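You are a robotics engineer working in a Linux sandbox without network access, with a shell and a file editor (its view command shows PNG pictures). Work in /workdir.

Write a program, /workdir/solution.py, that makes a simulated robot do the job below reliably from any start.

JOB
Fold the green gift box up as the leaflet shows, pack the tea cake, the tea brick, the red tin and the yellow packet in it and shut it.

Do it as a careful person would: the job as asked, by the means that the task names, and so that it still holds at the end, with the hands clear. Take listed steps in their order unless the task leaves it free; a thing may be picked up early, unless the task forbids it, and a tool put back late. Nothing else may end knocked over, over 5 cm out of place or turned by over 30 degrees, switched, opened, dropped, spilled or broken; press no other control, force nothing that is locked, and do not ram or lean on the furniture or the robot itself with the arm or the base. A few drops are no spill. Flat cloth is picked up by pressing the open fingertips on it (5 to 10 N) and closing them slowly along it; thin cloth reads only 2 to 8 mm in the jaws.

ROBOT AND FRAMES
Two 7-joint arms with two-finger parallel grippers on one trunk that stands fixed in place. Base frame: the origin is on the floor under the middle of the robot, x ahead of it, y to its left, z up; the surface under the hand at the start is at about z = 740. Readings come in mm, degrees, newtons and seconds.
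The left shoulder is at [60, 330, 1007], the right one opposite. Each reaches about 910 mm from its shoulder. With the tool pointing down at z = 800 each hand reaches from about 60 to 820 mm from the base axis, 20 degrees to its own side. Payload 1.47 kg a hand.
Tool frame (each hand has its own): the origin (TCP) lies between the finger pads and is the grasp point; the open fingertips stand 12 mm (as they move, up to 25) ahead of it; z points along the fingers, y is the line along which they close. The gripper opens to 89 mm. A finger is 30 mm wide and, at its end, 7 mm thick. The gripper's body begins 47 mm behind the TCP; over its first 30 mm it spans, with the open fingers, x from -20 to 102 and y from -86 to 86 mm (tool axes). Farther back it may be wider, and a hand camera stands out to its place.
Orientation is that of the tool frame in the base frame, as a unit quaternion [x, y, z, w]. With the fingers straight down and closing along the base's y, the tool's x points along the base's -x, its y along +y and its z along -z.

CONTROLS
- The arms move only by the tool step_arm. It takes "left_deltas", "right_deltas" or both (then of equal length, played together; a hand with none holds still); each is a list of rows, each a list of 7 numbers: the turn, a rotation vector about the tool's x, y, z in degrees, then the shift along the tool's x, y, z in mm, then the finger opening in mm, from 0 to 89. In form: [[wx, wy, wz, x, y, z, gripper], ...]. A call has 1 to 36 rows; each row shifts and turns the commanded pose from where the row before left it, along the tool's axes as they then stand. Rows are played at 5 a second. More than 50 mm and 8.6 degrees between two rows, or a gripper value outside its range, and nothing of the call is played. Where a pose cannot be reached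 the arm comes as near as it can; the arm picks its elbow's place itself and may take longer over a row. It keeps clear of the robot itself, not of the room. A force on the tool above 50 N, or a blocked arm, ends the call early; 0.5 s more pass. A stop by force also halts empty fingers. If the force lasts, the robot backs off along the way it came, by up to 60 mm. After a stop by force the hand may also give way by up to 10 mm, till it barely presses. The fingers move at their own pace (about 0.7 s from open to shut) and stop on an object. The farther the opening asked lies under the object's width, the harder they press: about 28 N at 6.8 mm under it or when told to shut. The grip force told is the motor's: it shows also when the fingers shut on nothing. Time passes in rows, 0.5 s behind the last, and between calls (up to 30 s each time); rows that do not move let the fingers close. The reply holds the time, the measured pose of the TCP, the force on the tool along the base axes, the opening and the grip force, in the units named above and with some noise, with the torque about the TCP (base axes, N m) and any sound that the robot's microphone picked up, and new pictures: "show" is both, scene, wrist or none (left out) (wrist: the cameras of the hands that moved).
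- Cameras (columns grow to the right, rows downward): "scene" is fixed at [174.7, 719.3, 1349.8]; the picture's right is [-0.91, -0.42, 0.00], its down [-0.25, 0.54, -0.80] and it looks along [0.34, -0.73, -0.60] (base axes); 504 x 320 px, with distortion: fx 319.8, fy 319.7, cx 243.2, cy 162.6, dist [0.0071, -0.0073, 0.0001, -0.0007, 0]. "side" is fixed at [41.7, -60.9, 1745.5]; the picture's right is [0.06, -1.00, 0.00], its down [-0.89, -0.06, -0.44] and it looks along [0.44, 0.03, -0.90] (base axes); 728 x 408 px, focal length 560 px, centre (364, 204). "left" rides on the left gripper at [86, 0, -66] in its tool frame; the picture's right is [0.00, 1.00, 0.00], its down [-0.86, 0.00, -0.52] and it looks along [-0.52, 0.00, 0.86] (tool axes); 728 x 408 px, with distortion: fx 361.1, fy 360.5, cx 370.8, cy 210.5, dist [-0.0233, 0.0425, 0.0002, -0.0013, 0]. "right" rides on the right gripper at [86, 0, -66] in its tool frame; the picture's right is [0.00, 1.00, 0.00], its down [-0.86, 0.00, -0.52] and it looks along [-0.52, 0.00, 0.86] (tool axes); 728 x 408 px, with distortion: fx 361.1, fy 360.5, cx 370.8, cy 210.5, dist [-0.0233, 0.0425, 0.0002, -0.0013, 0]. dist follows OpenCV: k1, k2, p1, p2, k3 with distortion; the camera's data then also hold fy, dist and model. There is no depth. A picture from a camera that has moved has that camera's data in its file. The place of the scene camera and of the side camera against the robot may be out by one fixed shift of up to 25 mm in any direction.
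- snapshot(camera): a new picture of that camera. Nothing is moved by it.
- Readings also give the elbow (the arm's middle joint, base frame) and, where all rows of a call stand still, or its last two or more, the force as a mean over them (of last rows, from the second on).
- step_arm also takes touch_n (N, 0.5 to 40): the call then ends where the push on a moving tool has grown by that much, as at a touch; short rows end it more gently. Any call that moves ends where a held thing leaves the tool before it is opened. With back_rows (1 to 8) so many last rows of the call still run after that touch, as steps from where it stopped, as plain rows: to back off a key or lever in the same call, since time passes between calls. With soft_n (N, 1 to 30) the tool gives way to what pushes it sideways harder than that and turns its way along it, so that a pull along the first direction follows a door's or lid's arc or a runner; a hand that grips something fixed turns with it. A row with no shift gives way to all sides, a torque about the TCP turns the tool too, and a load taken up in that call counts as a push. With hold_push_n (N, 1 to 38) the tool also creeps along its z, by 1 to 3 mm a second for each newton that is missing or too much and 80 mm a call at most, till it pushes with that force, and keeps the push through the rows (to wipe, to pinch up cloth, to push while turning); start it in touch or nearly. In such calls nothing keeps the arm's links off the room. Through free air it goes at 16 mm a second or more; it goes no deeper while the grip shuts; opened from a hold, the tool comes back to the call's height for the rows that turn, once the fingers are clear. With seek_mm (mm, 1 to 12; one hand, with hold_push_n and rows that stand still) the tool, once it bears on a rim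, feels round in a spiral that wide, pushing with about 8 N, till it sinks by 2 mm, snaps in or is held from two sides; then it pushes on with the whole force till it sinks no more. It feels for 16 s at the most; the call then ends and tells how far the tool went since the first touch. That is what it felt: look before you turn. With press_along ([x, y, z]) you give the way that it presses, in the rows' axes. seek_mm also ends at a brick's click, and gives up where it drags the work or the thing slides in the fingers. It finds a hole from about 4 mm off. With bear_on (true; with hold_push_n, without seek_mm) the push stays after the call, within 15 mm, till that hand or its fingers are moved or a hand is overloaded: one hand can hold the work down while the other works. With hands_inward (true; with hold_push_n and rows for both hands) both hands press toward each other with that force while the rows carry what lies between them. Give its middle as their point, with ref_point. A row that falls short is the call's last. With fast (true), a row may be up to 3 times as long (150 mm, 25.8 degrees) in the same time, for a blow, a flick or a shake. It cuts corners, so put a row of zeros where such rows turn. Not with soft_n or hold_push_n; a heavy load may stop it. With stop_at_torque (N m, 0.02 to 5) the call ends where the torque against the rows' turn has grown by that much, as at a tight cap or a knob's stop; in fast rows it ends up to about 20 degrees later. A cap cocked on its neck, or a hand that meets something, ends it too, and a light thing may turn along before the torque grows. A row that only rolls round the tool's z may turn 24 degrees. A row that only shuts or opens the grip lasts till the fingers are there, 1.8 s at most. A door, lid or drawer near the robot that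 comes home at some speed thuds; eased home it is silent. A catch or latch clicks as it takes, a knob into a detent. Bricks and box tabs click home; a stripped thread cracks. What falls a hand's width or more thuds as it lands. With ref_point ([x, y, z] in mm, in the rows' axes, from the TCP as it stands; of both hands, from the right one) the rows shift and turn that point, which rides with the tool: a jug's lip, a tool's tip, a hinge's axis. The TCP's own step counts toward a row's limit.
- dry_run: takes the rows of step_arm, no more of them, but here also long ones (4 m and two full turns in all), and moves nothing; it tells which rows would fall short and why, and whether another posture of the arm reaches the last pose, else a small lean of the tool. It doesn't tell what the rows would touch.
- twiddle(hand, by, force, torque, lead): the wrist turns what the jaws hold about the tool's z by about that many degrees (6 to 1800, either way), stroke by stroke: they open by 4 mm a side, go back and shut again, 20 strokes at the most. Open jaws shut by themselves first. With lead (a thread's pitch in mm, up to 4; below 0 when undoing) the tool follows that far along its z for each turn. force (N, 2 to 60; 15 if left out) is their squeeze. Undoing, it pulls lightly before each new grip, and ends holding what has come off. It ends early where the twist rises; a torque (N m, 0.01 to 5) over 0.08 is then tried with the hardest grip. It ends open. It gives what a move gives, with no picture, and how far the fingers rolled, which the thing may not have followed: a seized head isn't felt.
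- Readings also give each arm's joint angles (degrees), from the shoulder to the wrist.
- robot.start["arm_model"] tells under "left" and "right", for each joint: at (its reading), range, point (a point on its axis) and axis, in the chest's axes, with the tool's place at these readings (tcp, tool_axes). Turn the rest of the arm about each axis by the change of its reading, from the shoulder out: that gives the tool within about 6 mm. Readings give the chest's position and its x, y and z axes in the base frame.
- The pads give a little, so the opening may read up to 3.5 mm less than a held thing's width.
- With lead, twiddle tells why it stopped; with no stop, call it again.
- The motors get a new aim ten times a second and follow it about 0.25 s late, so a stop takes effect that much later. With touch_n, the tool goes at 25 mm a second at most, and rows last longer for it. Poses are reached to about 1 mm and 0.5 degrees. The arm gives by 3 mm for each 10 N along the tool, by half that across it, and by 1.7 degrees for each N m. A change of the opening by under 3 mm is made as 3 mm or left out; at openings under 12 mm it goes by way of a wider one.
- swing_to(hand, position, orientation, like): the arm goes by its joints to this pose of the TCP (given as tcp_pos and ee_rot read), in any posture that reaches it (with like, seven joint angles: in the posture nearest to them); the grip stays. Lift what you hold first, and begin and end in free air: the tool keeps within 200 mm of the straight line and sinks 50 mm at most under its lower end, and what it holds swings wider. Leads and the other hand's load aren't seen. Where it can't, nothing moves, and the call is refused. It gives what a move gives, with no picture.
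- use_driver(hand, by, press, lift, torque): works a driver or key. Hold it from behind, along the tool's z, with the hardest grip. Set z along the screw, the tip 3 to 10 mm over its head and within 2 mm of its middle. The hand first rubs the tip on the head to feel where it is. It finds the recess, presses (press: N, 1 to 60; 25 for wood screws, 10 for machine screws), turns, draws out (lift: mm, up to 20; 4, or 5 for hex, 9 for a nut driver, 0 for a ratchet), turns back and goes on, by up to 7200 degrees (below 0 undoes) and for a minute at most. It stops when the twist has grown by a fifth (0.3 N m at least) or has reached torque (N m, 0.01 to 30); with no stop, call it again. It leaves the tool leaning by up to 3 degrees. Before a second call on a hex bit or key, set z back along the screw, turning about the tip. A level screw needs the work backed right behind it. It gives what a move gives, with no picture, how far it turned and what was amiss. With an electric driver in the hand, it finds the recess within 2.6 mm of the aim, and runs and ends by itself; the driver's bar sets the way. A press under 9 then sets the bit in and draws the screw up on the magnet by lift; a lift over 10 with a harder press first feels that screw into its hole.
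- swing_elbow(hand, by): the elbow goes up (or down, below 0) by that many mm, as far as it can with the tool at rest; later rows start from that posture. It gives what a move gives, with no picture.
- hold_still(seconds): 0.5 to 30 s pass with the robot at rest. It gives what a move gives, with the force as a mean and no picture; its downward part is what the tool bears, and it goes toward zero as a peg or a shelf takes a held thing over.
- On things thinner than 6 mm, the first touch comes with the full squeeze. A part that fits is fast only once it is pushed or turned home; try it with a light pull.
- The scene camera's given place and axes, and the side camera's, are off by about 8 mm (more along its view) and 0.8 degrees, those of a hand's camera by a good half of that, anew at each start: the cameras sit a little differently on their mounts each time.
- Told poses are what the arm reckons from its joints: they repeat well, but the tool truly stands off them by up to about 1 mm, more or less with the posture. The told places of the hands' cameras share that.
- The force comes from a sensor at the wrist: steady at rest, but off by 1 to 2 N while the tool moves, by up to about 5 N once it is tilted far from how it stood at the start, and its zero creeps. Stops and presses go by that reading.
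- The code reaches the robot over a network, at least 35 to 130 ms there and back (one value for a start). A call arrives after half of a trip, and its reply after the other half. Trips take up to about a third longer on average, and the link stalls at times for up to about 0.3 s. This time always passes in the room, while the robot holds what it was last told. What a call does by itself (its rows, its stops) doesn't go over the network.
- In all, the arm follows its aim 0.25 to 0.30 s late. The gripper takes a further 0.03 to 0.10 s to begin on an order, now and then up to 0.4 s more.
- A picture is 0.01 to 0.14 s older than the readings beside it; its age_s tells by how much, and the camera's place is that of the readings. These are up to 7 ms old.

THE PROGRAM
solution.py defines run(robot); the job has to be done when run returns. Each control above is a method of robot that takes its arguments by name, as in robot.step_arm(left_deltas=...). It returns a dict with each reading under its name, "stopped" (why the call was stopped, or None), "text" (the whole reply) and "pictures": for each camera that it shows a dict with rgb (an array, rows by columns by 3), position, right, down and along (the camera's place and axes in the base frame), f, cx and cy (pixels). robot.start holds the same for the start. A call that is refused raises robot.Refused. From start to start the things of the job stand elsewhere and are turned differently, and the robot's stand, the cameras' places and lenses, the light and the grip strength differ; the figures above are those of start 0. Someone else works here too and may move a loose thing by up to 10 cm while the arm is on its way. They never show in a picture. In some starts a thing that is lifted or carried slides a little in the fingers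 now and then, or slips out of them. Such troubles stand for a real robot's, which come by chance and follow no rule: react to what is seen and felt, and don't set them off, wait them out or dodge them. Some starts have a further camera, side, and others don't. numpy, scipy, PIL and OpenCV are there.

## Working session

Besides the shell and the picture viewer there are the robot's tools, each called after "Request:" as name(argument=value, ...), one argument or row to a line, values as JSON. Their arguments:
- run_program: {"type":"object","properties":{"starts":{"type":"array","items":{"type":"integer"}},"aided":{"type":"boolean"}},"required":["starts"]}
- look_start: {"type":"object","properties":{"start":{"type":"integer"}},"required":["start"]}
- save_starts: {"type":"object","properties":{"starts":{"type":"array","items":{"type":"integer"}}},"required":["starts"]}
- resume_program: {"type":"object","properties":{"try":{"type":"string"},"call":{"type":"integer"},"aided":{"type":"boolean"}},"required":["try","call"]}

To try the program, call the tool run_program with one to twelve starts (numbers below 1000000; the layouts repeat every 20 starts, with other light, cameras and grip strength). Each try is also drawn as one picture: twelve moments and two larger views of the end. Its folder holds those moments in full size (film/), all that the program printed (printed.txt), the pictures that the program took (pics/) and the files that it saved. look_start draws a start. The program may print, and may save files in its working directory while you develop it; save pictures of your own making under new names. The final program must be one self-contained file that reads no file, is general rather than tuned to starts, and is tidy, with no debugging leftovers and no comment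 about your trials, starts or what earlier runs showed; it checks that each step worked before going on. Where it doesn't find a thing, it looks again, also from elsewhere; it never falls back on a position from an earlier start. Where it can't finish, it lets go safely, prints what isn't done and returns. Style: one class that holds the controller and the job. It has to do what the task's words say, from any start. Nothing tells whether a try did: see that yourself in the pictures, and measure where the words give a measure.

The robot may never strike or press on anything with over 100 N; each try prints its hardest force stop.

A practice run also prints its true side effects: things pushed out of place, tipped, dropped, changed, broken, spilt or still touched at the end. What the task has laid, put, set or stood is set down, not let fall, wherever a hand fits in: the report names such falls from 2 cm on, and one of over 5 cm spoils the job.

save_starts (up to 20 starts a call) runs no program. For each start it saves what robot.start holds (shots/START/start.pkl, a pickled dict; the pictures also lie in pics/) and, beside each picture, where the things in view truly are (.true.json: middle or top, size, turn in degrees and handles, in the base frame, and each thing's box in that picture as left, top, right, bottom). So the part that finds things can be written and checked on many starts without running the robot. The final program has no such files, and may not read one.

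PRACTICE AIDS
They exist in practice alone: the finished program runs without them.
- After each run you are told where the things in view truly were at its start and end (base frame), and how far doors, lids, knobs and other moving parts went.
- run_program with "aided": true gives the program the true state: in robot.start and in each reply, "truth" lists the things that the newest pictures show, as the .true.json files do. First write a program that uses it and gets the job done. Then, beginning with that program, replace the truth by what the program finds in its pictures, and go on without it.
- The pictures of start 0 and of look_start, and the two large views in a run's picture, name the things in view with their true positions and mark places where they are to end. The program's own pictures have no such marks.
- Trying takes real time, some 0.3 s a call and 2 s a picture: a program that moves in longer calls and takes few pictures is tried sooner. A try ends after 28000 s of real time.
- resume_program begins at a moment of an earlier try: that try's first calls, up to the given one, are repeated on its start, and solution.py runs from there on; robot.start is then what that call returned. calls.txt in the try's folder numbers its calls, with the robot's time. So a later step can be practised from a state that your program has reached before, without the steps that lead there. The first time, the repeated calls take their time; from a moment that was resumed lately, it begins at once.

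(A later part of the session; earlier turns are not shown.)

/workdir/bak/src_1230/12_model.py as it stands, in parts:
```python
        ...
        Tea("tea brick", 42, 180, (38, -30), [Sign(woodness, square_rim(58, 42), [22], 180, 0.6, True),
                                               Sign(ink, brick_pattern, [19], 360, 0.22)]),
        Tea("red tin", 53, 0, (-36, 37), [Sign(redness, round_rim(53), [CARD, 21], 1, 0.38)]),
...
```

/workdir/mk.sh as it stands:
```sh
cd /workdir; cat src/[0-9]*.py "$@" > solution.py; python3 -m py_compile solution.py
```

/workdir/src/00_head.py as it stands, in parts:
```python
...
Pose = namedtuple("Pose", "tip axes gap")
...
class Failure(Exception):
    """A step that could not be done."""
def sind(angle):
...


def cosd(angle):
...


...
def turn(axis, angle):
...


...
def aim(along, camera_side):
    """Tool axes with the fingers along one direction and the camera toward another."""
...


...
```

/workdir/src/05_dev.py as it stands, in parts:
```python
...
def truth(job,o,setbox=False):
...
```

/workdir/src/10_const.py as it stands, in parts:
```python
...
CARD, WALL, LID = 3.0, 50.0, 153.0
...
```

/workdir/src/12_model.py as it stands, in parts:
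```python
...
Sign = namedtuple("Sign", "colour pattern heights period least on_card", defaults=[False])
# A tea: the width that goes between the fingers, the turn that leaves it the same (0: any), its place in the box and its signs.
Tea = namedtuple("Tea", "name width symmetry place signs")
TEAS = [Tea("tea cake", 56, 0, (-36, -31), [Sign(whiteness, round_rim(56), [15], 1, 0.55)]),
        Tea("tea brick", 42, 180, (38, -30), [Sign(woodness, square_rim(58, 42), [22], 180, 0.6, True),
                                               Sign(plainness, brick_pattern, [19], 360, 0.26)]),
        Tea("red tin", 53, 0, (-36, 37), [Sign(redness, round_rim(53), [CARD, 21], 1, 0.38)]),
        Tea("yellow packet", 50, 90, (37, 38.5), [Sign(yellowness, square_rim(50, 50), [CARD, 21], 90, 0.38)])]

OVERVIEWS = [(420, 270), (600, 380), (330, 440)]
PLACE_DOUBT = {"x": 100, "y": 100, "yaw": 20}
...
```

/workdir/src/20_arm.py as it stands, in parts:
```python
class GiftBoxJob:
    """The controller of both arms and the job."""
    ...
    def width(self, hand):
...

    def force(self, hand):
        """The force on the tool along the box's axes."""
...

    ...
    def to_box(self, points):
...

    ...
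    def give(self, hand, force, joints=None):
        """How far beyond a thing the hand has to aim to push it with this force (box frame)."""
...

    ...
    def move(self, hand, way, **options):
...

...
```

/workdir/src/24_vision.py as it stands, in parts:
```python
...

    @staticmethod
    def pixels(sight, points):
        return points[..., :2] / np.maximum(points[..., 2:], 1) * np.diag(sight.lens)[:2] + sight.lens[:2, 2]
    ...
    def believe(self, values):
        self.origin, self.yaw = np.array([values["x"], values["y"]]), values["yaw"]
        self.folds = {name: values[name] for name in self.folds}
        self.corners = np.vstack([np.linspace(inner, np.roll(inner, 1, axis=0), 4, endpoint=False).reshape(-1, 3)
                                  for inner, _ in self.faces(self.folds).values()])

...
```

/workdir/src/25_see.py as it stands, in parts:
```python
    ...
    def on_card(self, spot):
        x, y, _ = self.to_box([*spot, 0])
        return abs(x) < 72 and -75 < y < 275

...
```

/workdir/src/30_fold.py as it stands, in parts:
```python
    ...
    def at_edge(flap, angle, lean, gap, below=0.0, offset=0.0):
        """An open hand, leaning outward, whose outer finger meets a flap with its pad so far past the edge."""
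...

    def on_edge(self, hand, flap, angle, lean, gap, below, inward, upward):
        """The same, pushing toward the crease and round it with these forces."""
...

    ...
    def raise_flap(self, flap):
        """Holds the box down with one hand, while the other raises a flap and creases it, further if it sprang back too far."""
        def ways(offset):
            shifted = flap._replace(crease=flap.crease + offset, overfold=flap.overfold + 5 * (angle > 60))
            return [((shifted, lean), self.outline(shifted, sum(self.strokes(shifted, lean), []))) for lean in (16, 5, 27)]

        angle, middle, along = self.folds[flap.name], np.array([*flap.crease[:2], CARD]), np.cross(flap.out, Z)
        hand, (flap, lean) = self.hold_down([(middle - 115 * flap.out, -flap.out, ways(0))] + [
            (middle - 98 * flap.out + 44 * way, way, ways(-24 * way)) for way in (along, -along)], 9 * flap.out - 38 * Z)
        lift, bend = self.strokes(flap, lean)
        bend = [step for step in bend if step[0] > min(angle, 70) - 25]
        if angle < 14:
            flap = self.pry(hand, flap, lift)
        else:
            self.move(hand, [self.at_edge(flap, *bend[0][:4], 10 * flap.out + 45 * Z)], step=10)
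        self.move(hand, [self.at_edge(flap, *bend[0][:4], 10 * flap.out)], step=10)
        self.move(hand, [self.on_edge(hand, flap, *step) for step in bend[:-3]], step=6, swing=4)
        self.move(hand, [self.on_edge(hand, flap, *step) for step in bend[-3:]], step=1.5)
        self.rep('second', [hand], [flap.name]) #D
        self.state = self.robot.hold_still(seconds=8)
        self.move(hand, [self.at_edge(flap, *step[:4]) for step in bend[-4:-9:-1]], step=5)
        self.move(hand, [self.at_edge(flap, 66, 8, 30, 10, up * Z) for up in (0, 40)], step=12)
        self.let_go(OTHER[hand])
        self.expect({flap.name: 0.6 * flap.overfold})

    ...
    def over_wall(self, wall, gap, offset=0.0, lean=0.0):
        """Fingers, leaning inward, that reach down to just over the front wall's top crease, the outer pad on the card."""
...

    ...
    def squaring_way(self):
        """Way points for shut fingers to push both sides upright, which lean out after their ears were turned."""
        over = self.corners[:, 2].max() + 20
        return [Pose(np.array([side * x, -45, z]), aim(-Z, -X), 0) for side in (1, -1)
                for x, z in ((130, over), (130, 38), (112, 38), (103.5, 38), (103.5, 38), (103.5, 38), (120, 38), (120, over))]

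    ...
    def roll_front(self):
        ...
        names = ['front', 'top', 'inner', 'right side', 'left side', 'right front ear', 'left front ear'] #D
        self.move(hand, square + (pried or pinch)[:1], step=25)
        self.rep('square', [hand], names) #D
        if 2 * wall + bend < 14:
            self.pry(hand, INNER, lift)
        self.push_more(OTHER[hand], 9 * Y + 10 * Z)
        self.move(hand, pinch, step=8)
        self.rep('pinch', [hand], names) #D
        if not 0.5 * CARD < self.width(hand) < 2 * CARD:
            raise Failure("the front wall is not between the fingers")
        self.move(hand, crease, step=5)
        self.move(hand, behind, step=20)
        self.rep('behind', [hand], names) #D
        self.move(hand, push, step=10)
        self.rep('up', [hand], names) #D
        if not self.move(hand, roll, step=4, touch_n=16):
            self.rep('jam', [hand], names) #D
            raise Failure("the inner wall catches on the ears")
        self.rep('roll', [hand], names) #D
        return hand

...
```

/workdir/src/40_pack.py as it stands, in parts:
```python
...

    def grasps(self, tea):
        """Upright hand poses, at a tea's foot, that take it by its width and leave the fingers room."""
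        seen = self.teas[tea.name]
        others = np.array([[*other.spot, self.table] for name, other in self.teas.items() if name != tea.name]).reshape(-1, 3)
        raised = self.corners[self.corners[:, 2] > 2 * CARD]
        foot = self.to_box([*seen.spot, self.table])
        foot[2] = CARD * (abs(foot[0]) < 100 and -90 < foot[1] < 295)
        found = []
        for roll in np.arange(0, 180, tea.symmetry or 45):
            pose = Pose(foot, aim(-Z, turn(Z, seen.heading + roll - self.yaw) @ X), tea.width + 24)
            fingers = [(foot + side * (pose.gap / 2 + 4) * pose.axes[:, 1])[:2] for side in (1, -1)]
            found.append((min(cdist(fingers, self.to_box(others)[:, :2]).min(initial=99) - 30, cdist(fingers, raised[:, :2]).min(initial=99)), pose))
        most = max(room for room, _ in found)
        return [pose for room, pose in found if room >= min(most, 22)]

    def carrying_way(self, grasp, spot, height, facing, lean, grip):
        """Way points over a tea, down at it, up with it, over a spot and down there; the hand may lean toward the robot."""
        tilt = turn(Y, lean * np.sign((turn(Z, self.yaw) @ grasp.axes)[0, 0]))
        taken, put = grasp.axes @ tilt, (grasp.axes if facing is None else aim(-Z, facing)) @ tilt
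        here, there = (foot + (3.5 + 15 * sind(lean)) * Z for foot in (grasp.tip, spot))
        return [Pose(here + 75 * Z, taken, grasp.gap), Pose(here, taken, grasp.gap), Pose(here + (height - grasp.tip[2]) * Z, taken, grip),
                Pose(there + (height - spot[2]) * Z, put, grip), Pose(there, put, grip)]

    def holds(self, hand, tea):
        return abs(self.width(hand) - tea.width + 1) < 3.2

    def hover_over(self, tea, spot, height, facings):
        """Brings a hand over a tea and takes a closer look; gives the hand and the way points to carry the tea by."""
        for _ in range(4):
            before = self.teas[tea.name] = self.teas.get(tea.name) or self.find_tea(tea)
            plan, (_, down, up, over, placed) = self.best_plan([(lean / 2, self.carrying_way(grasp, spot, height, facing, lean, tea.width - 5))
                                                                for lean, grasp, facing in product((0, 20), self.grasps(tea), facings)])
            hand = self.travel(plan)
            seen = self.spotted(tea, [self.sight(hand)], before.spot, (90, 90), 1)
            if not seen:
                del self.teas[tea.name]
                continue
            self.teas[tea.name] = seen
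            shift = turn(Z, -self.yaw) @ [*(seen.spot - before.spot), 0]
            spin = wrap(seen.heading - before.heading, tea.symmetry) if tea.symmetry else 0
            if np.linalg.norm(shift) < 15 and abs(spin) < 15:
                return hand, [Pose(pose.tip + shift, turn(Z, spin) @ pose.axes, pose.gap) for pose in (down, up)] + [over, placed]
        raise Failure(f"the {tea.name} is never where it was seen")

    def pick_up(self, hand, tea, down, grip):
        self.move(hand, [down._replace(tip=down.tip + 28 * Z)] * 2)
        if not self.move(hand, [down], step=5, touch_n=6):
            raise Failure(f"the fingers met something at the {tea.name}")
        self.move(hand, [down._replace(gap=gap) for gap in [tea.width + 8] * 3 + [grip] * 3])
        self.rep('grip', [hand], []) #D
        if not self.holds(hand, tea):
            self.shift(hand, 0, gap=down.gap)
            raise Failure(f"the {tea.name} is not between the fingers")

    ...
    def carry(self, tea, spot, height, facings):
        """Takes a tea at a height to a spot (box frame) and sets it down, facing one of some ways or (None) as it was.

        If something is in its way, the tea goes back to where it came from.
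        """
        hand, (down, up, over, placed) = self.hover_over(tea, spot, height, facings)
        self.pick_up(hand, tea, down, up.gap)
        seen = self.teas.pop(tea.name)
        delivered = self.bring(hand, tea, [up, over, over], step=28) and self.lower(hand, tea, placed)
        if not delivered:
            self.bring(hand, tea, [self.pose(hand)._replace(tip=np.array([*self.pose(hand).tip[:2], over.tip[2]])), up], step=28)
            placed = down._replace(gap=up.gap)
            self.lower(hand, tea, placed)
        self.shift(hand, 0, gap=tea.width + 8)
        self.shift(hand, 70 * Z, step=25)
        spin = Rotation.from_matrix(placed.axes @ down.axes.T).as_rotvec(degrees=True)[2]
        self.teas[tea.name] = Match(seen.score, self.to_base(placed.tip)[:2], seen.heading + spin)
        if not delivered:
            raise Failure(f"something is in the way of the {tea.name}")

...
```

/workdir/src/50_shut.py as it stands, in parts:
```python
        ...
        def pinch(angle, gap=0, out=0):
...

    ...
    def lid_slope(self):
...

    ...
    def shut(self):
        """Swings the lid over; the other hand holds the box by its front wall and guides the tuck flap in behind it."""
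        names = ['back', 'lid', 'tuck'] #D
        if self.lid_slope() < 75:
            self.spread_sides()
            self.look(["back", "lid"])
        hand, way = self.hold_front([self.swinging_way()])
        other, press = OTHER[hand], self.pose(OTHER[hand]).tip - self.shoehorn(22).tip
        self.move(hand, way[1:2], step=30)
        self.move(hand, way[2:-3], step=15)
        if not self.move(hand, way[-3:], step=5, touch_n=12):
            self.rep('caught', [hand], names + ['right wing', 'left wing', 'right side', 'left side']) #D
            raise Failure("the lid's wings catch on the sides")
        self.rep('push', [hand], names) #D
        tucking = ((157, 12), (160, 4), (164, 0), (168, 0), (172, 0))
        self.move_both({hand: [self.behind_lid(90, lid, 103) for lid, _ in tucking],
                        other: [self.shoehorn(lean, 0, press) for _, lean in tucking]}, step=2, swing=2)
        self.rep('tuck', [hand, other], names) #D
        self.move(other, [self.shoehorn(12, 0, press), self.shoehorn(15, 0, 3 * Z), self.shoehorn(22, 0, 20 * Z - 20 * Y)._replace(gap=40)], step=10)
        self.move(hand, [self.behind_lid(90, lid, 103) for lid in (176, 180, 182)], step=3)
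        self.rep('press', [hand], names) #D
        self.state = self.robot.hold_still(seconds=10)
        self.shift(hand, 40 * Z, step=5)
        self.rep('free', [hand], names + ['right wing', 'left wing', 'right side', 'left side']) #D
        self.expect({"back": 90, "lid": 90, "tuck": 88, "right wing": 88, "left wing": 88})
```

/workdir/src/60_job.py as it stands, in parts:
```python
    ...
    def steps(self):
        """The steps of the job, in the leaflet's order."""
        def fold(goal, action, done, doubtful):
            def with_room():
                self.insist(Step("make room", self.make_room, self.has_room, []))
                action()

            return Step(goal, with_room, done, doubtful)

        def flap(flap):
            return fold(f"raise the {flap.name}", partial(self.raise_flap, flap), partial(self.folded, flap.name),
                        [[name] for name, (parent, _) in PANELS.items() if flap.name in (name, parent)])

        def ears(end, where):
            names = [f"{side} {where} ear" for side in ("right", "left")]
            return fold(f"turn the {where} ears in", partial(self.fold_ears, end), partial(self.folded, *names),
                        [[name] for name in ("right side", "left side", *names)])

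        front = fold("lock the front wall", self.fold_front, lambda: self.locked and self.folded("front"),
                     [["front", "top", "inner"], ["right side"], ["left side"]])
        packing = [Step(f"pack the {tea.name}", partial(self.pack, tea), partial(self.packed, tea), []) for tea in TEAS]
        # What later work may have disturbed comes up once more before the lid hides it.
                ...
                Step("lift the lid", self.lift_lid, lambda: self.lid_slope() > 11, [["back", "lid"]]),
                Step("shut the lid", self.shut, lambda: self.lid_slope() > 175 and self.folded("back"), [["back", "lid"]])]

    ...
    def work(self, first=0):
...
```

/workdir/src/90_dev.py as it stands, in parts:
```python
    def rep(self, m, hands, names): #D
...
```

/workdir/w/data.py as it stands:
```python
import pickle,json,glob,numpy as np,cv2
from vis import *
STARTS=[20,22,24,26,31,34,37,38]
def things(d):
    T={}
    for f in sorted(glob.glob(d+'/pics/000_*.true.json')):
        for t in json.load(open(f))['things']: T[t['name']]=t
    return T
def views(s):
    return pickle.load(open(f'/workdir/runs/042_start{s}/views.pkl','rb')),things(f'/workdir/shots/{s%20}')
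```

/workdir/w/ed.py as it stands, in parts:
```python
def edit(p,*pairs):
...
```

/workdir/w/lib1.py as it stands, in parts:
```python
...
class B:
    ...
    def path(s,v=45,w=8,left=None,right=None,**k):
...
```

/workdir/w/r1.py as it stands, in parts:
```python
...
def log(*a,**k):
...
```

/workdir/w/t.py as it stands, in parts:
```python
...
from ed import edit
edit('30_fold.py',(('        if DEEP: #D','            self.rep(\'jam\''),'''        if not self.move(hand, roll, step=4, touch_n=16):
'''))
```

```bash
cd /workdir; cat runs/0{62,67,71}_*/printed.txt | grep "Trouble" | sed -E 's/(tea cake|tea brick|red tin|yellow packet)/TEA/g' | sort | uniq -c | sort -rn; cat w/res.py w/resume.py; grep -h "^  grip\|^  down" runs/071_start6[0134]/printed.txt | sed -E 's/ box.*//; s/ +/ /g' | awk '{printf "%s | ", $0} NR%2==0{print ""}' | head -20
```

```text
     14 Trouble while trying to shut the lid: the lid's wings catch on the sides.
     10 Trouble while trying to shut the lid: a hand met too much resistance.
     10 Trouble while trying to lock the front wall: the front wall is not between the fingers.
      9 Trouble while trying to lock the front wall: the box is not under the hand as it should be.
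      5 Trouble while trying to lock the front wall: the inner wall sticks on the floor.
      4 Trouble while trying to pack the TEA: the TEA is never where it was seen.
      3 Trouble while trying to lock the front wall: the inner wall catches on the ears.
      2 Trouble while trying to shut the lid: the arms don't reach the places for the next step together.
      2 Trouble while trying to raise the right wing: the right wing slips off the finger.
      2 Trouble while trying to raise the right wing: the box is not under the hand as it should be.
      2 Trouble while trying to raise the left wing: the left wing slips off the finger.
      2 Trouble while trying to raise the left wing: the left hand was stopped on its way.
      2 Trouble while trying to pack the TEA: the fingers met something at the TEA.
      2 Trouble while trying to pack the TEA: the TEA slipped out.
      2 Trouble while trying to pack the TEA: the TEA is not between the fingers.
      2 Trouble while trying to make room: the fingers met something at the TEA.
      1 Trouble while trying to shut the lid: the box seems to have moved.
      1 Trouble while trying to raise the right wing: the edge of the right wing is not felt.
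      1 Trouble while trying to make room: the box is not under the hand as it should be.
      1 Trouble while trying to make room: the TEA slipped out.
      1 Trouble while trying to make room: a hand met too much resistance.
import sys,glob,pickle,base64,os
d=sorted(glob.glob('/workdir/runs/%s*'%sys.argv[1].replace('.','_start')))[0]
fs=sorted(glob.glob(d+'/**/state_*.pkl',recursive=True))
calls=[l.split() for l in open(d+'/calls.txt') if l[0].isdigit()]
def call(f):
    t=float(f[-10:-4]); return max(int(c[0]) for c in calls if float(c[1])<t+1.5 and c[3]=='snapshot')
if len(sys.argv)<3:
    for f in fs:
        s=pickle.load(open(f,'rb')); print(f[-10:-4],call(f),' '.join('%s=%.0f'%(''.join(w[0] for w in k.split()) if ' ' in k else k,v) for k,v in s['belief'].items() if abs(v)>1),s['set_down'])
else:
    f=min(fs,key=lambda f:abs(float(f[-10:-4])-float(sys.argv[2])))
    src=open('/workdir/w/full.py').read().replace("    b.work()","""    if robot.start['time_s']<1:
        b.work(); return log('end t=%%.0f cpu=%%.0f'%%(b.state['time_s'],time.process_time()),time.strftime('%%H:%%M:%%S'))
    import base64
    d=pickle.loads(base64.b64decode(%r))
    for k in ('table','table_edge','mounts','tints','set_down'): setattr(b,k,d[k])
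    b.locked=d.get('locked',dict(LOCKED) if d['belief']['front']>80 else {}); d['belief'].update(b.locked)
    b.believe(d['belief']); b.leaflet=Match(*d['leaflet']); b.teas={k:Match(*v) for k,v in d['teas'].items()}
    b.sights=[b.sight(h) for h in HANDS]
    %s"""%(base64.b64encode(open(f,'rb').read()),sys.argv[3] if len(sys.argv)>3 else 'b.work()'))
    open('/workdir/w/resume.py','w').write(src); os.system('sh /workdir/mk.sh w/resume.py'); print(os.path.basename(d),'call',call(f))

class Tap:
    def __init__(s,r): s.r=r; s.job=None
    def __getattr__(s,n): return getattr(s.r,n)
    def snapshot(s,camera):
        o=s.r.snapshot(camera=camera); truth(s.job,o); return o
def run(robot):
    global DEEP
    DEEP='truth' in robot.start
    t=Tap(robot); b=t.job=GiftBoxJob(t); truth(b,robot.start); log('wall',time.strftime('%H:%M:%S'))
    if robot.start['time_s']<1:
        b.work(); return log('end t=%.0f cpu=%.0f'%(b.state['time_s'],time.process_time()),time.strftime('%H:%M:%S'))
    import base64
    d=pickle.loads(base64.b64decode(b'gASVmgUAAAAAAAB9lCiMBXRhYmxllIwWbnVtcHkuX2NvcmUubXVsdGlhcnJheZSMBnNjYWxhcpSTlIwFbnVtcHmUjAVkdHlwZZSTlIwCZjiUiYiHlFKUKEsDjAE8lE5OTkr/////Sv////9LAHSUYkMIAAAAAAAgh0CUhpRSlIwKdGFibGVfZWRnZZRoBGgHjAJpOJSJiIeUUpQoSwNoC05OTkr/////Sv////9LAHSUYkMI+gAAAAAAAACUhpRSlIwGbW91bnRzlH2UKIwEbGVmdJRoAowMX3JlY29uc3RydWN0lJOUaAWMB25kYXJyYXmUk5RLAIWUQwFilIeUUpQoSwFLBoWUaAqJQzD70pCBq9L5PyY9CUA7PxPAaGWlQ6mmH8AkU/waqivZv1qDM2SF0dQ/NolJt10JpD+UdJRijAVyaWdodJRoHGgeSwCFlGggh5RSlChLAUsGhZRoColDMAnyU6NsLgnAdi5qWD4yE0DtUX0L0a4NwNaz6KI8lbe/XkTGtuyRzj+GZJ4/DE7Hv5R0lGJ1jAV0aW50c5R9lChoGmgcaB5LAIWUaCCHlFKUKEsBSwOFlGgHjAJmNJSJiIeUUpQoSwNoC05OTkr/////Sv////9LAHSUYolDDBfOgD900YU/RESEP5R0lGJoJmgcaB5LAIWUaCCHlFKUKEsBSwOFlGg1iUMM2lGLP7qfez9sB2Y/lHSUYnWMCHNldF9kb3dulH2UKIwIdGVhIGNha2WUiIwJdGVhIGJyaWNrlIiMB3JlZCB0aW6UiIwNeWVsbG93IHBhY2tldJSIdYwGbG9ja2VklH2UKIwFZnJvbnSUS1qMA3RvcJRLV4wFaW5uZXKUS12MCnJpZ2h0IHNpZGWUS1qMCWxlZnQgc2lkZZRLWowPcmlnaHQgZnJvbnQgZWFylEtajA5sZWZ0IGZyb250IGVhcpRLWnWMBmJlbGllZpR9lCiMAXiUaARoCkMIqICcfhCefECUhpRSlIwBeZRoBGgKQwg0ZQbL7Y49QJSGlFKUjAN5YXeUaARoCkMIcNFpa5ckZkCUhpRSlGhHS1poSEtXaElLXYwEYmFja5RHAAAAAAAAAACMA2xpZJRHAAAAAAAAAACMBHR1Y2uUaARoCkMIm+Qw9eEyVECUhpRSlIwKcmlnaHQgc2lkZZRLWowJbGVmdCBzaWRllEtajA9yaWdodCBmcm9udCBlYXKUS1qMDmxlZnQgZnJvbnQgZWFylEtajA5yaWdodCBiYWNrIGVhcpRoBGgKQwhPLvzqkmBXQJSGlFKUjA1sZWZ0IGJhY2sgZWFylGgEaApDCP0k00CoylZAlIaUU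pSMCnJpZ2h0IHdpbmeUaARoCkMIu04X+NRbVUCUhpRSlIwJbGVmdCB3aW5nlGgEaApDCB+GA+HiFFZAlIaUUpR1jAdsZWFmbGV0lEc/6/kboAAAAGgcaB5LAIWUaCCHlFKUKEsBSwKFlGgTiUMQpgIAAAAAAABcAAAAAAAAAJR0lGJHQBgAAAAAAACHlIwEdGVhc5R9lChoQUc/6lF+gAAAAGgcaB5LAIWUaCCHlFKUKEsBSwKFlGgKiUMQun2oaK33fkDVJIyOyVZNQJR0lGJHAAAAAAAAAACHlGhCRz/sgVcAAAAAaBxoHksAhZRoIIeUUpQoSwFLAoWUaAqJQxBKjRwV+F56QIOmwUW9M1BAlHSUYkdAVoAAAAAAAIeUaENHP+Yr6KAAAABoHGgeSwCFlGggh5RSlChLAUsChZRoColDEPQmLPW4Fn9AQIgS0jXJHsCUdJRiRwAAAAAAAAAAh5RoREc/6KmW4AAAAGgcaB5LAIWUaCCHlFKUKEsBSwKFlGgKiUMQnCkU8ekvekB8+nIMgv4cwJR0lGJoBGgKQwgI2A/BvIMHwJSGlFKUh5R1dS4='))
    for k in ('table','table_edge','mounts','tints','set_down'): setattr(b,k,d[k])
    b.locked=d.get('locked',dict(LOCKED) if d['belief']['front']>80 else {}); d['belief'].update(b.locked)
    b.believe(d['belief']); b.leaflet=Match(*d['leaflet']); b.teas={k:Match(*v) for k,v in d['teas'].items()}
    b.sights=[b.sight(h) for h in HANDS]
    b.insist(b.steps()[17]); b.exp_half(); b.work(18); b.robot.hold_still(seconds=30); see(b)
    log('end t=%.0f cpu=%.0f'%(b.state['time_s'],time.process_time()),time.strftime('%H:%M:%S'))
 grip l [ -91.1 -254.8 3.5] F[-0.2 0.1 -0.6] g55.2 |  down l [-34.6 -32.2 4.4] F[-0.2 -0. 0.3] g55.2 | 
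 grip r [-119.9 475.7 2.8] F[-0.1 -0.1 0.2] g36.9 |  grip r [-124.1 395.7 3.9] F[-0.4 -0. -0.2] g42.0 | 
 down r [ 37.2 -30.7 5.5] F[0. 0.6 1.1] g42.0 |  grip l [ 87.2 -289.3 3.4] F[ 0.1 0.2 -0.1] g52.5 | 
 down l [-36.2 36.8 4.5] F[ 0.1 0.1 -0.1] g52.5 |  grip r [ 34.6 556.1 2.9] F[-0. 0.2 0.1] g49.5 | 
 down r [35.7 38.8 4.7] F[-0.7 0. 0.8] g49.5 |  grip l [-149. -261. 3.6] F[ 0.1 0.3 -0.6] g55.2 | 
 down l [-37.4 -30.3 4. ] F[-0. 0.1 0.5] g55.2 |  grip r [-198.6 233.1 3.2] F[0.1 0.1 0.1] g42.0 | 
 down r [ 37.1 -30.2 5. ] F[-0.1 -0.1 0.3] g42.0 |  grip l [ 106.8 -441.8 2.9] F[ 0.1 -0.1 -0.3] g52.5 | 
 down l [-36.1 36.2 12.1] F[ 0.5 -0.2 0.4] g52.8 |  grip r [-170.4 327.9 2.9] F[-0.1 -0. -0.1] g49.5 | 
 down r [37.3 38.9 8.9] F[-0.1 -0. 0.2] g49.5 |  grip l [ 14.3 -375.9 3. ] F[-0. 0.2 0. ] g54.8 | 
 down l [-37.2 -31.2 4.1] F[ 0.3 0.1 -0.3] g54.8 |  grip r [-142. 314.1 3.6] F[-0.2 0.1 0.3] g42.2 | 
 down r [ 35.9 -32.1 5.7] F[-0.1 -0. 0.2] g42.2 |  grip l [ 89.5 -287.9 3. ] F[-0.3 -0. 0.2] g52.5 | 
 down l [-38.1 36.5 5.9] F[ 0.4 -0.3 0.8] g52.5 |  grip r [ 55. 450.7 2.9] F[-0.3 -0.3 -0.1] g49.6 | 
 down r [38. 38.5 4.9] F[-0.4 -0.1 0.4] g49.6 |  grip r [206.1 195.9 3.4] F[-0.2 0.3 -0.1] g49.6 | 
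 down r [258.1 297.2 1.6] F[-0.6 0.4 0.6] g49.6 |  grip l [-218.8 -370.7 3.5] F[ 0.3 -0. -0.4] g55.1 | 
 down l [-34.4 -31. 4.5] F[ 0.7 -0.5 2.3] g55.1 |  grip r [ 54. 401.1 2.8] F[-0.2 0.3 0.1] g42.5 | 
 down r [ 39.3 -30.4 5.1] F[-0.3 0.1 0.5] g42.2 |  grip l [-153. -193.9 3.6] F[-0.1 -0.1 0.1] g52.4 | 
 down l [-35.3 37. 5.1] F[ 0.6 -0.8 2.9] g52.4 |  grip r [159.8 342.2 2.9] F[-0.1 0.2 -0.6] g49.6 | 
 down r [36.1 38.4 4.8] F[0.7 0.6 1.9] g49.6 | 
```

```bash
cd /workdir; python3 - <<'E'
import sys; sys.path.insert(0,'/workdir/w'); from ed import edit
edit('12_model.py',("[19], 360, 0.26)","[19], 360, 0.22)"),
("# A tea: the width that goes between the fingers, the turn that leaves it the same (0: any), its place in the box and its signs.","# A tea: its width and length, the turn that leaves it the same (0: any), its place in the box and its signs."),
('"name width symmetry place signs"','"name width length symmetry place signs"'),
('"tea cake", 56, 0,','"tea cake", 56, 56, 0,'),('"tea brick", 42, 180,','"tea brick", 42, 58, 180,'),
('                                               Sign(plainness','                                                   Sign(plainness'),
('"red tin", 53, 0,','"red tin", 53, 53, 0,'),('"yellow packet", 50, 90,','"yellow packet", 50, 50, 90,'),
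("OVERVIEWS =","SPARE_GAP, SQUEEZE = 24, 5  # How much wider than a tea the fingers open, and how much narrower they aim to hold it.\n\nOVERVIEWS ="))
edit('40_pack.py',
(('    def grasps(','    def carrying_way'),'''    def grasps(self, tea):
        """Upright hand poses at a tea's foot that leave the fingers room; they take it by its width if they can."""
        seen = self.teas[tea.name]
        others = self.to_box(np.reshape([[*other.spot, 0] for name, other in self.teas.items() if name != tea.name], (-1, 3)))
        raised = self.corners[self.corners[:, 2] > 2 * CARD]
        foot = self.to_box([*seen.spot, self.table])
        foot[2] = CARD * self.on_card(seen.spot)
        found = []
        for roll in range(0, 180, 90 if tea.symmetry else 45):
            pose = Pose(foot, aim(-Z, turn(Z, seen.heading + roll - self.yaw) @ X), (tea.length if roll else tea.width) + SPARE_GAP)
            fingers = [(foot + pose.axes @ [x, side * (pose.gap / 2 + 4), 0])[:2] for side in (1, -1) for x in (-12, 0, 12)]
            room = min(cdist(fingers, others[:, :2]).min(initial=99) - 28, cdist(fingers, raised[:, :2]).min(initial=99), 18)
            found.append((room - pose.gap / 4, pose))
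        most = max(merit for merit, _ in found)
        return [pose for merit, pose in found if merit == most]

'''),
("facing, lean, grip):","facing, lean):"),
("        here, there = (foot","        grip = grasp.gap - SPARE_GAP - SQUEEZE\n        here, there = (foot"),
('''    def holds(self, hand, tea):
        return abs(self.width(hand) - tea.width + 1) < 3.2''','''    def holds(self, hand):
        return abs(self.width(hand) - self.gap[hand] - SQUEEZE + 1) < 3.2'''),
("facing, lean, tea.width - 5))","facing, lean))"),
("for gap in [tea.width + 8] * 3 + [grip] * 3])","for gap in [grip + SQUEEZE + 8] * 3 + [grip] * 3])"),
("        if not self.holds(hand, tea):\n            self.shift","        if not self.holds(hand):\n            self.shift"),
("        if not self.holds(hand, tea):\n            raise","        if not self.holds(hand):\n            raise"),
("gap=tea.width + 8)","gap=up.gap + SQUEEZE + 8)"))
edit('24_vision.py',("axis=0), 4, endpoint","axis=0), 6, endpoint"))
edit('25_see.py',("return abs(x) < 72 and -75 < y < 275","return abs(x) < 80 and -80 < y < 280"))
edit('30_fold.py',
('    @staticmethod\n    def strokes(','''    def feel_crease(self, hand, flap):
        """Slides a finger's pad down a nearly upright flap till its tip bears on the crease; gives the flap as it was felt to lie."""
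        foot, outward = self.at_edge(flap, 78, 12, 24, flap.length - 3.5), sind(78) * flap.out - cosd(78) * Z
        self.move(hand, [self.at_edge(flap, 78, 12, 24, 10, 2 * outward), foot._replace(tip=foot.tip + 2 * outward)], step=8)
        for inward in (0, 3, 6, 9, 12):
            self.move(hand, [foot._replace(tip=foot.tip + self.give(hand, -8 * flap.out) - inward * flap.out)] * 3, step=4)
            push, off = self.force(hand) @ flap.out, self.pose(hand, aimed=False).tip - foot.tip
            self.rep('foot %.1f %.1f' % (push, off @ outward + 0.1 * push), [hand], [flap.name]) #D
            if push > 8:
                felt = flap._replace(crease=flap.crease + (off @ outward + 0.1 * push) * flap.out)
                self.move(hand, [self.at_edge(felt, 78, 12, 24, below, 2 * outward) for below in (flap.length - 3.5, 10)], step=8)
                return felt
        raise Failure(f"the crease of the {flap.name} is not felt")

    @staticmethod
    def strokes('''),
('''        self.move(hand, [self.on_edge(hand, flap, *step) for step in bend[:-3]], step=6, swing=4)
''','''        self.move(hand, [self.on_edge(hand, flap, *step) for step in bend[:-8]], step=6, swing=4)
        flap = self.feel_crease(hand, flap)
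        self.move(hand, [self.on_edge(hand, flap, *step) for step in bend[-8:-3]], step=6, swing=4)
'''),
("(103.5, 38), (103.5, 38), (103.5, 38)","*[(100, 38)] * 3"),
('''        if not 0.5 * CARD < self.width(hand) < 2 * CARD:
            raise Failure("the front wall is not between the fingers")
        self.move(hand, crease, step=5)
        self.move(hand, behind, step=20)
''','''        if 0.5 * CARD < self.width(hand) < 2 * CARD:
            self.move(hand, crease, step=5)
            self.move(hand, behind, step=20)
        elif self.width(hand) > 2 * CARD and pinch[-1:] and not pried:
            # A top crease that is broken in already folds up under the pinch.
            self.move(hand, [self.over_wall(80, 56, up * Z - 8 * Y) for up in (0, 0, 0, 45)] + behind[-2:], step=20)
        else:
            raise Failure("the front wall is not between the fingers")
'''.replace(" and pinch[-1:]","")),
("        if not self.move(hand, roll, step=4, touch_n=16):","        if not self.move(hand, roll, step=4, touch_n=16) and self.pose(hand, aimed=False).tip[2] > 18:"))
edit('50_shut.py',("for lid in (176, 180, 182)], step=3)","for lid in (176, 180, 185)], step=3)"))
edit('60_job.py',("self.lid_slope() > 175","self.lid_slope() > 177.5"))
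E
grep -n "tea.width\|holds(" src/*.py | cut -c1-140
cat > w/inj.py <<'E'

class Tap:
    def __init__(s,r): s.r=r; s.job=None
    def __getattr__(s,n): return getattr(s.r,n)
    def snapshot(s,camera):
        o=s.r.snapshot(camera=camera); truth(s.job,o); return o
def run(robot):
    global DEEP
    DEEP='truth' in robot.start
    t=Tap(robot); b=t.job=GiftBoxJob(t); truth(b,robot.start); log('wall',time.strftime('%H:%M:%S'))
    k=int(abs(robot.start['left_tcp_pos'][0])*10)%3
    if k==0:
        sq=b.squaring_way; n=[0]
        def once():
            n[0]+=1; w=sq()
            if n[0]==1: log('INJECT no squaring'); return [p._replace(tip=p.tip*[0,1,1]+[np.sign(p.tip[0])*max(abs(p.tip[0]),108),0,0]) for p in w]
            return w
        b.squaring_way=once
    b.work()
    log('end t=%.0f cpu=%.0f'%(b.state['time_s'],time.process_time()),time.strftime('%H:%M:%S'))
E
sh mk.sh w/full.py; cd w; timeout 200 python3 r1.py 12 2>&1 | tail -5 | cut -c1-200; cd ..; sh mk.sh w/inj.py
```

```text
src/40_pack.py:13:            pose = Pose(foot, aim(-Z, turn(Z, seen.heading + roll - self.yaw) @ X), (tea.length if roll else tea.width) + 
src/40_pack.py:29:    def holds(self, hand):
src/40_pack.py:56:        if not self.holds(hand):
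src/40_pack.py:63:        if not self.holds(hand):
12 room (-45,0,0) cket>50 | sides FAIL | wings 12(22,22,31;100) FAIL | tuck FAIL 34s/622
```

```bash
cd /workdir/w; grep -n "feel_edge\|holds\|pry" r1.py fake.py | cut -c1-200
```

```text
r1.py:12:S.log=log; J.rep=lambda *a:0; S.print=lambda *a,**k:0; J.confirm=lambda *a:0; J.look=lambda *a:0; J.feel_edge=lambda s,h,f,g:f; J.sight=lambda *a:0
r1.py:27:pry=J.pry
r1.py:30:    try: return pry(s,hand,flap,lift)
r1.py:32:J.pry=p2
```

```bash
cd /workdir/w; sed -i 's/J.feel_edge=lambda s,h,f,g:f;/J.feel_edge=J.feel_crease=lambda s,h,f,g=0:f;/' r1.py; cd ..; sh mk.sh w/full.py; cd w; timeout 300 python3 r1.py 12 2>&1 | tail -5 | cut -c1-250; cd ..; sh mk.sh w/inj.py
```

```text
12 room (-45,0,0) cket>50 | wings 12(22,22,31;100) 43s/755
```

Request:
run_program(
  starts=[72,73,75,76,78,79,84,65,66,69,70,71],
  aided=true,
)

```text
start 72: the program ran to its end; ended at 669 s after 256 calls; force stops 0; side effects: gift box inner is still touched; picture: runs/072_start72/film.png
truly, at the start (base frame, mm): green gift box middle [528.0, -16.0, 741.0], turned -163.0 degrees; tea cake middle [430.0, 251.0, 750.0], turned 19.0 degrees; green gift box inside top [528.0, -17.0, 743.0], turned -163.0 degrees; tea brick middle [418.0, -522.0, 749.0], turned -88.0 degrees; red tin middle [541.0, 360.0, 750.0], turned -34.0 degrees; yellow packet middle [409.0, -325.0, 750.0], turned -169.0 degrees; green gift box inner wall middle [482.0, 136.0, 741.0], turned to 0.0 degrees (shut 90.0, open 0.0); green gift box wall top middle [490.0, 111.0, 741.0], turned to -0.0 degrees (shut 90.0, open 0.0); green gift box front wall middle [497.0, 85.0, 741.0], turned to -0.0 degrees (shut 90.0, open 0.0); green gift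 box right front ear middle [391.0, 55.0, 741.0], turned to -0.0 degrees (shut 90.0, open 0.0); green gift box right back ear middle [453.0, -148.0, 741.0], turned to 0.0 degrees (shut 90.0, open 0.0); green gift box right lid wing middle [492.0, -244.0, 741.0], turned to 0.0 degrees (shut 90.0, open 0.0); green gift box left front ear middle [602.0, 119.0, 741.0], turned to -0.0 degrees (shut 90.0, open 0.0); green gift box right side middle [422.0, -48.0, 741.0], turned to 0.0 degrees (shut 90.0, open 0.0); green gift box back wall middle [558.0, -116.0, 741.0], turned to -0.0 degrees (shut 90.0, open 0.0); green gift box lid middle [587.0, -212.0, 741.0], turned to 0.0 degrees (shut 90.0, open 0.0)
truly, at the end (base frame, mm): green gift box middle [257.0, -61.0, 849.0], turned 134.0 degrees; green gift box inside top [258.0, -59.0, 849.0], turned 134.0 degrees; tea brick middle [418.0, -522.0, 749.0], turned -88.0 degrees; red tin middle [541.0, 360.0, 750.0], turned -34.0 degrees; yellow packet middle [368.0, -352.0, 750.0], turned -172.0 degrees; green gift box lid flap middle [479.0, 126.0, 854.0], turned to 1.4 degrees (shut 90.0, open 0.0); green gift box right lid wing middle [401.0, 75.0, 954.0], turned to 0.2 degrees (shut 90.0, open 0.0); green gift box lid middle [419.0, 52.0, 858.0], turned to 11.3 degrees (shut 90.0, open 0.0); green gift box back wall middle [353.0, -23.0, 861.0], turned to 24.0 degrees (shut 90.0, open 0.0); green gift box right back ear middle [312.0, -2.0, 913.0], turned to 91.0 degrees (shut 90.0, open 0.0); green gift box right side middle [234.0, -21.0, 928.0], turned to 85.0 degrees (shut 90.0, open 0.0); green gift box left lid wing middle [441.0, 33.0, 762.0], turned to -0.5 degrees (shut 90.0, open 0.0); green gift box front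 wall middle [157.0, -90.0, 834.0], turned to 4.0 degrees (shut 90.0, open 0.0); green gift box left back ear middle [345.0, -22.0, 782.0], turned to 73.7 degrees (shut 90.0, open 0.0); green gift box left side middle [271.0, -61.0, 751.0], turned to 65.2 degrees (shut 90.0, open 0.0)
truly, parts that move: green gift box inner wall turns from 90 (shut) to 0 (open) degrees: 0 at the start, 0 to 132.8 on the way, 73.2 at the end; green gift box wall top turns from 90 (shut) to 0 (open) degrees: -0 at the start, -1.8 to 18.1 on the way, 5.4 at the end; green gift box front wall turns from 90 (shut) to 0 (open) degrees: -0 at the start, -4.6 to 89.5 on the way, 4 at the end; green gift box right front ear turns from 90 (shut) to 0 (open) degrees: -0 at the start, -38.3 to 153.5 on the way, 86.3 at the end; green gift box right back ear turns from 90 (shut) to 0 (open) degrees: 0 at the start, -38.3 to 158 on the way, 91 at the end; green gift box right lid wing turns from 90 (shut) to 0 (open) degrees: 0 at the start, 0 to 0.2 on the way, 0.2 at the end; green gift box left front ear turns from 90 (shut) to 0 (open) degrees: -0 at the start, -51.7 to 149.5 on the way, 87.4 at the end; green gift box right side turns from 90 (shut) to 0 (open) degrees: 0 at the start, 0 to 149.1 on the way, 85 at the end
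 36.2] g31.2 box 494 -18 741 -164 0
  hover mis 0.004 vs truth 1.0 0.4 0.2 vs last 1.2 0.3 -0.3
  square l [  -0.9 -167.5   54.7] F[-0.2  0.1  0. ] g56.0 front=0 top=1 inner=-0 rs=83 ls=84 rfe=90 lfe=88 box 493 -17 741 -164 0
  edge l [  -0.1 -151.8    2.6] F[-0.1 -5.7  3.3] g57.2 box 493 -16 741 -164 0
  preload l [  -0.1 -150.8    2.4] F[ -2.9 -14.   -0.3] g58.9 box 493 -16 741 -163 0
  preload l [   0.  -150.5    2.1] F[ -2.8 -14.4  -0.4] g58.9 box 493 -17 741 -163 0
  preload l [   0.3 -150.5    2. ] F[ -2.1 -16.1  -0.1] g59.2 box 493 -17 741 -163 0
  first l [   0.3 -130.4   48.6] F[-1.  -9.4  8.7] g58.0 inner=46 front=3 top=11 box 493 -17 741 -163 0
   laden [-0.5 -2.6  0.7] [-0.  -0.1 -0.2]
  pinch l [ -2.1 -88.7  56.7] F[ 1.  -4.9 15.3] g3.2 front=82 top=-2 inner=10 rs=82 ls=84 rfe=90 lfe=88 box 494 -17 741 -163 0
  behind l [  -1.  -153.1   56.3] F[-0.4 -1.   0.8] g25.2 front=24 top=4 inner=57 rs=82 ls=84 rfe=90 lfe=88 box 494 -19 741 -163 0
  up l [ -0.2 -69.8  51.2] F[-0.5 -1.3  2.4] g32.5 front=85 top=9 inner=83 rs=82 ls=84 rfe=90 lfe=89 box 494 -19 741 -163 0
  jam l [ -0.8 -63.2  26.7] F[ 1.  -3.5  3.6] g34.8 front=90 top=18 inner=114 rs=84 ls=84 rfe=90 lfe=90 box 495 -19 741 -164 0
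Trouble while trying to lock the front wall: the inner wall catches on the ears.
swing stopped left time_s: 578.9
left_tcp_pos: [483.2, 74.2, 1079.9]
left_ee_rot: [0.003, 0.974, -0.217, -0.064]
left_ft_force: [-0.5, -0.1, 0.1]
left_torque: [-0.08, 0.04, 0.0]
left_gripper_width: 34.8
left_finger_force: 1.8
left_joint angles: [124.1, -47.9, -74.9, 102.5, -24.6, 76.9, -128.8]
left_elbow: [219.1, 473. [ 124.1  -47.9  -74.9  102.5  -24.6   76.9 -128.8] [ 125.5  -49.5  -75.1  102.1  -25.9   77.9 -129.2]
searches 4
  look mis 0.333 vs truth 10.8 94.8 -163.6 vs last 105.0 109.8 42.8 front=28/8 top=-8/5 inner=145/73 back=85/43 lid=13/-0 tuck=89/0 rs=57/85 ls=34/55 rfe=-25/86 lfe=59/87 rbe=45/91 lbe=21/74 rw=3/0 lw=-45/0
posture left [ 16.8   0.5 -17.1  -0.5   0.5   0.8  -0.4]
searches 4
  look mis 0.201 vs truth 81.2 164.8 8.6 vs last -153.5 119.8 -53.9 front=64/8 top=3/5 inner=-4/73 back=15/24 lid=92/11 tuck=53/1 rs=8/85 ls=110/55 rfe=54/86 lfe=-12/87 rbe=-59/91 lbe=29/74 rw=-51/0 lw=94/-0
Giving up: the box can't be made out. Not done: lock the front wall; raise the right wing; raise the left wing; raise the tuck; turn the back ears in; pack the tea cake; pack the tea brick; pack the red tin; pack the yellow packet; lift the lid; shut the lid.
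end t=669 cpu=296 13:34:02

start 73: the program ran to its end; ended at 1020 s after 474 calls; force stops 0; side effects: none; picture: runs/072_start73/film.png
truly, at the start (base frame, mm): green gift box middle [368.0, 62.0, 741.0], turned 179.0 degrees; tea cake middle [443.0, 412.0, 750.0], turned 136.0 degrees; green gift box inside top [368.0, 61.0, 743.0], turned 179.0 degrees; tea brick middle [440.0, -320.0, 749.0], turned -169.0 degrees; red tin middle [331.0, 422.0, 750.0], turned -157.0 degrees; yellow packet middle [286.0, -346.0, 750.0], turned 86.0 degrees; green gift box left back ear middle [475.0, -45.0, 741.0], turned to 0.0 degrees (shut 90.0, open 0.0); green gift box left lid wing middle [463.0, -148.0, 741.0], turned to 0.0 degrees (shut 90.0, open 0.0); gift box leaflet middle [669.0, 105.0, 873.0], turned -95.0 degrees; green gift box back wall middle [365.0, -43.0, 741.0], turned to -0.0 degrees (shut 90.0, open 0.0); green gift box lid middle [363.0, -143.0, 741.0], turned to 0.0 degrees (shut 90.0, open 0.0); green gift box left side middle [478.0, 60.0, 741.0], turned to 0.0 degrees (shut 90.0, open 0.0); green gift box inner wall middle [372.0, 221.0, 741.0], turned to 0.0 degrees (shut 90.0, open 0.0); green gift box wall top middle [371.0, 194.0, 741.0], turned to -0.0 degrees (shut 90.0, open 0.0); green gift box front wall middle [371.0, 168.0, 741.0], turned to -0.0 degrees (shut 90.0, open 0.0); green gift box left front ear middle [481.0, 167.0, 741.0], turned to -0.0 degrees (shut 90.0, open 0.0)
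truly, at the end (base frame, mm): green gift box middle [369.0, 64.0, 741.0], turned 179.0 degrees; tea cake middle [406.0, 96.0, 753.0], turned -45.0 degrees; green gift box inside top [369.0, 63.0, 743.0], turned 179.0 degrees; tea brick middle [333.0, 97.0, 752.0], turned -91.0 degrees; red tin middle [406.0, 28.0, 753.0], turned -113.0 degrees; yellow packet middle [286.0, -346.0, 750.0], turned 86.0 degrees; green gift box lid flap middle [365.0, -219.0, 760.0], turned to 83.0 degrees (shut 90.0, open 0.0); green gift box wall top middle [371.0, 143.0, 789.0], turned to 89.5 degrees (shut 90.0, open 0.0); green gift box front wall middle [371.0, 146.0, 765.0], turned to 89.4 degrees (shut 90.0, open 0.0); green gift box left lid wing middle [451.0, -145.0, 759.0], turned to 81.6 degrees (shut 90.0, open 0.0); green gift box inner wall middle [371.0, 139.0, 765.0], turned to 89.6 degrees (shut 90.0, open 0.0); green gift box lid middle [366.0, -141.0, 742.0], turned to -0.0 degrees (shut 90.0, open 0.0); green gift box right lid wing middle [281.0, -143.0, 759.0], turned to 81.7 degrees (shut 90.0, open 0.0); green gift box left side middle [456.0, 63.0, 765.0], turned to 89.3 degrees (shut 90.0, open 0.0); gift box leaflet middle [669.0, 105.0, 873.0], turned -95.0 degrees; green gift box right side middle [283.0, 66.0, 765.0], turned to 89.9 degrees (shut 90.0, open 0.0)
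truly, parts that move: green gift box left back ear turns from 90 (shut) to 0 (open) degrees: 0 at the start, -33.7 to 155.8 on the way, 91.1 at the end; green gift box left lid wing turns from 90 (shut) to 0 (open) degrees: 0 at the start, 0 to 138.3 on the way, 81.6 at the end; green gift box back wall turns from 90 (shut) to 0 (open) degrees: -0 at the start, -0.7 to 0.4 on the way, 0 at the end; green gift box lid turns from 90 (shut) to 0 (open) degrees: 0 at the start, -0.2 to 0.5 on the way, -0 at the end; green gift box left side turns from 90 (shut) to 0 (open) degrees: 0 at the start, 0 to 148.1 on the way, 89.3 at the end; green gift box inner wall turns from 90 (shut) to 0 (open) degrees: 0 at the start, 0 to 108.2 on the way, 89.6 at the end; green gift box wall top turns from 90 (shut) to 0 (open) degrees: -0 at the start, -0 to 97.3 on the way, 89.5 at the end; green gift box front wall turns from 90 (shut) to 0 (open) degrees: -0 at the start, -0.1 to 90.6 on the way, 89.4 at the end
68.6  81.9]
swing refused left it found no way there; nothing moved [-12.2 -20.1   1.9 130.1   0.8  69.9  81. ] [ 79.1  51.9  -2.5  55.5 -18.7  68.6  81.9]
Trouble while trying to pack the yellow packet: the left arm finds no way to its place.
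  look mis 0.004 vs truth -0.0 2.1 0.2 vs last -0.1 0.2 0.0 front=90/89 top=87/90 inner=93/90 tuck=79/83 rs=90/90 ls=90/89 rfe=90/90 lfe=90/90 rbe=91/92 lbe=91/91 rw=81/82 lw=82/82
== pack the yellow packet t=965 cpu=188
plan left 20 False 10
swing refused left it found no way there; nothing moved [ -10.4  -20.1    0.3  130.2    0.    70.  -121.3] [ 79.1  51.9  -2.5  55.4 -18.7  68.6 -98.1]
swing refused left it found no way there; nothing moved [ -10.4  -20.1    0.3  130.2    0.    70.  -121.3] [ 79.1  51.9  -2.5  55.4 -18.7  68.6 -98.1]
swing refused left it found no way there; nothing moved [-10.  -20.    0.1 130.   -0.1  70.  -98. ] [ 79.1  51.9  -2.5  55.4 -18.7  68.6 -98.1]
swing refused left it found no way there; nothing moved [-10.  -20.    0.1 130.   -0.1  70.  -98. ] [ 79.1  51.9  -2.5  55.4 -18.7  68.6 -98.1]
Trouble while trying to pack the yellow packet: the left arm finds no way to its place.
  look mis 0.003 vs truth 0.2 1.9 0.1 vs last 0.2 -0.2 -0.0 front=90/89 top=87/90 inner=93/90 tuck=79/83 rs=90/90 ls=90/89 rfe=90/90 lfe=90/90 rbe=91/92 lbe=90/91 rw=81/82 lw=82/82
== pack the yellow packet t=988 cpu=195
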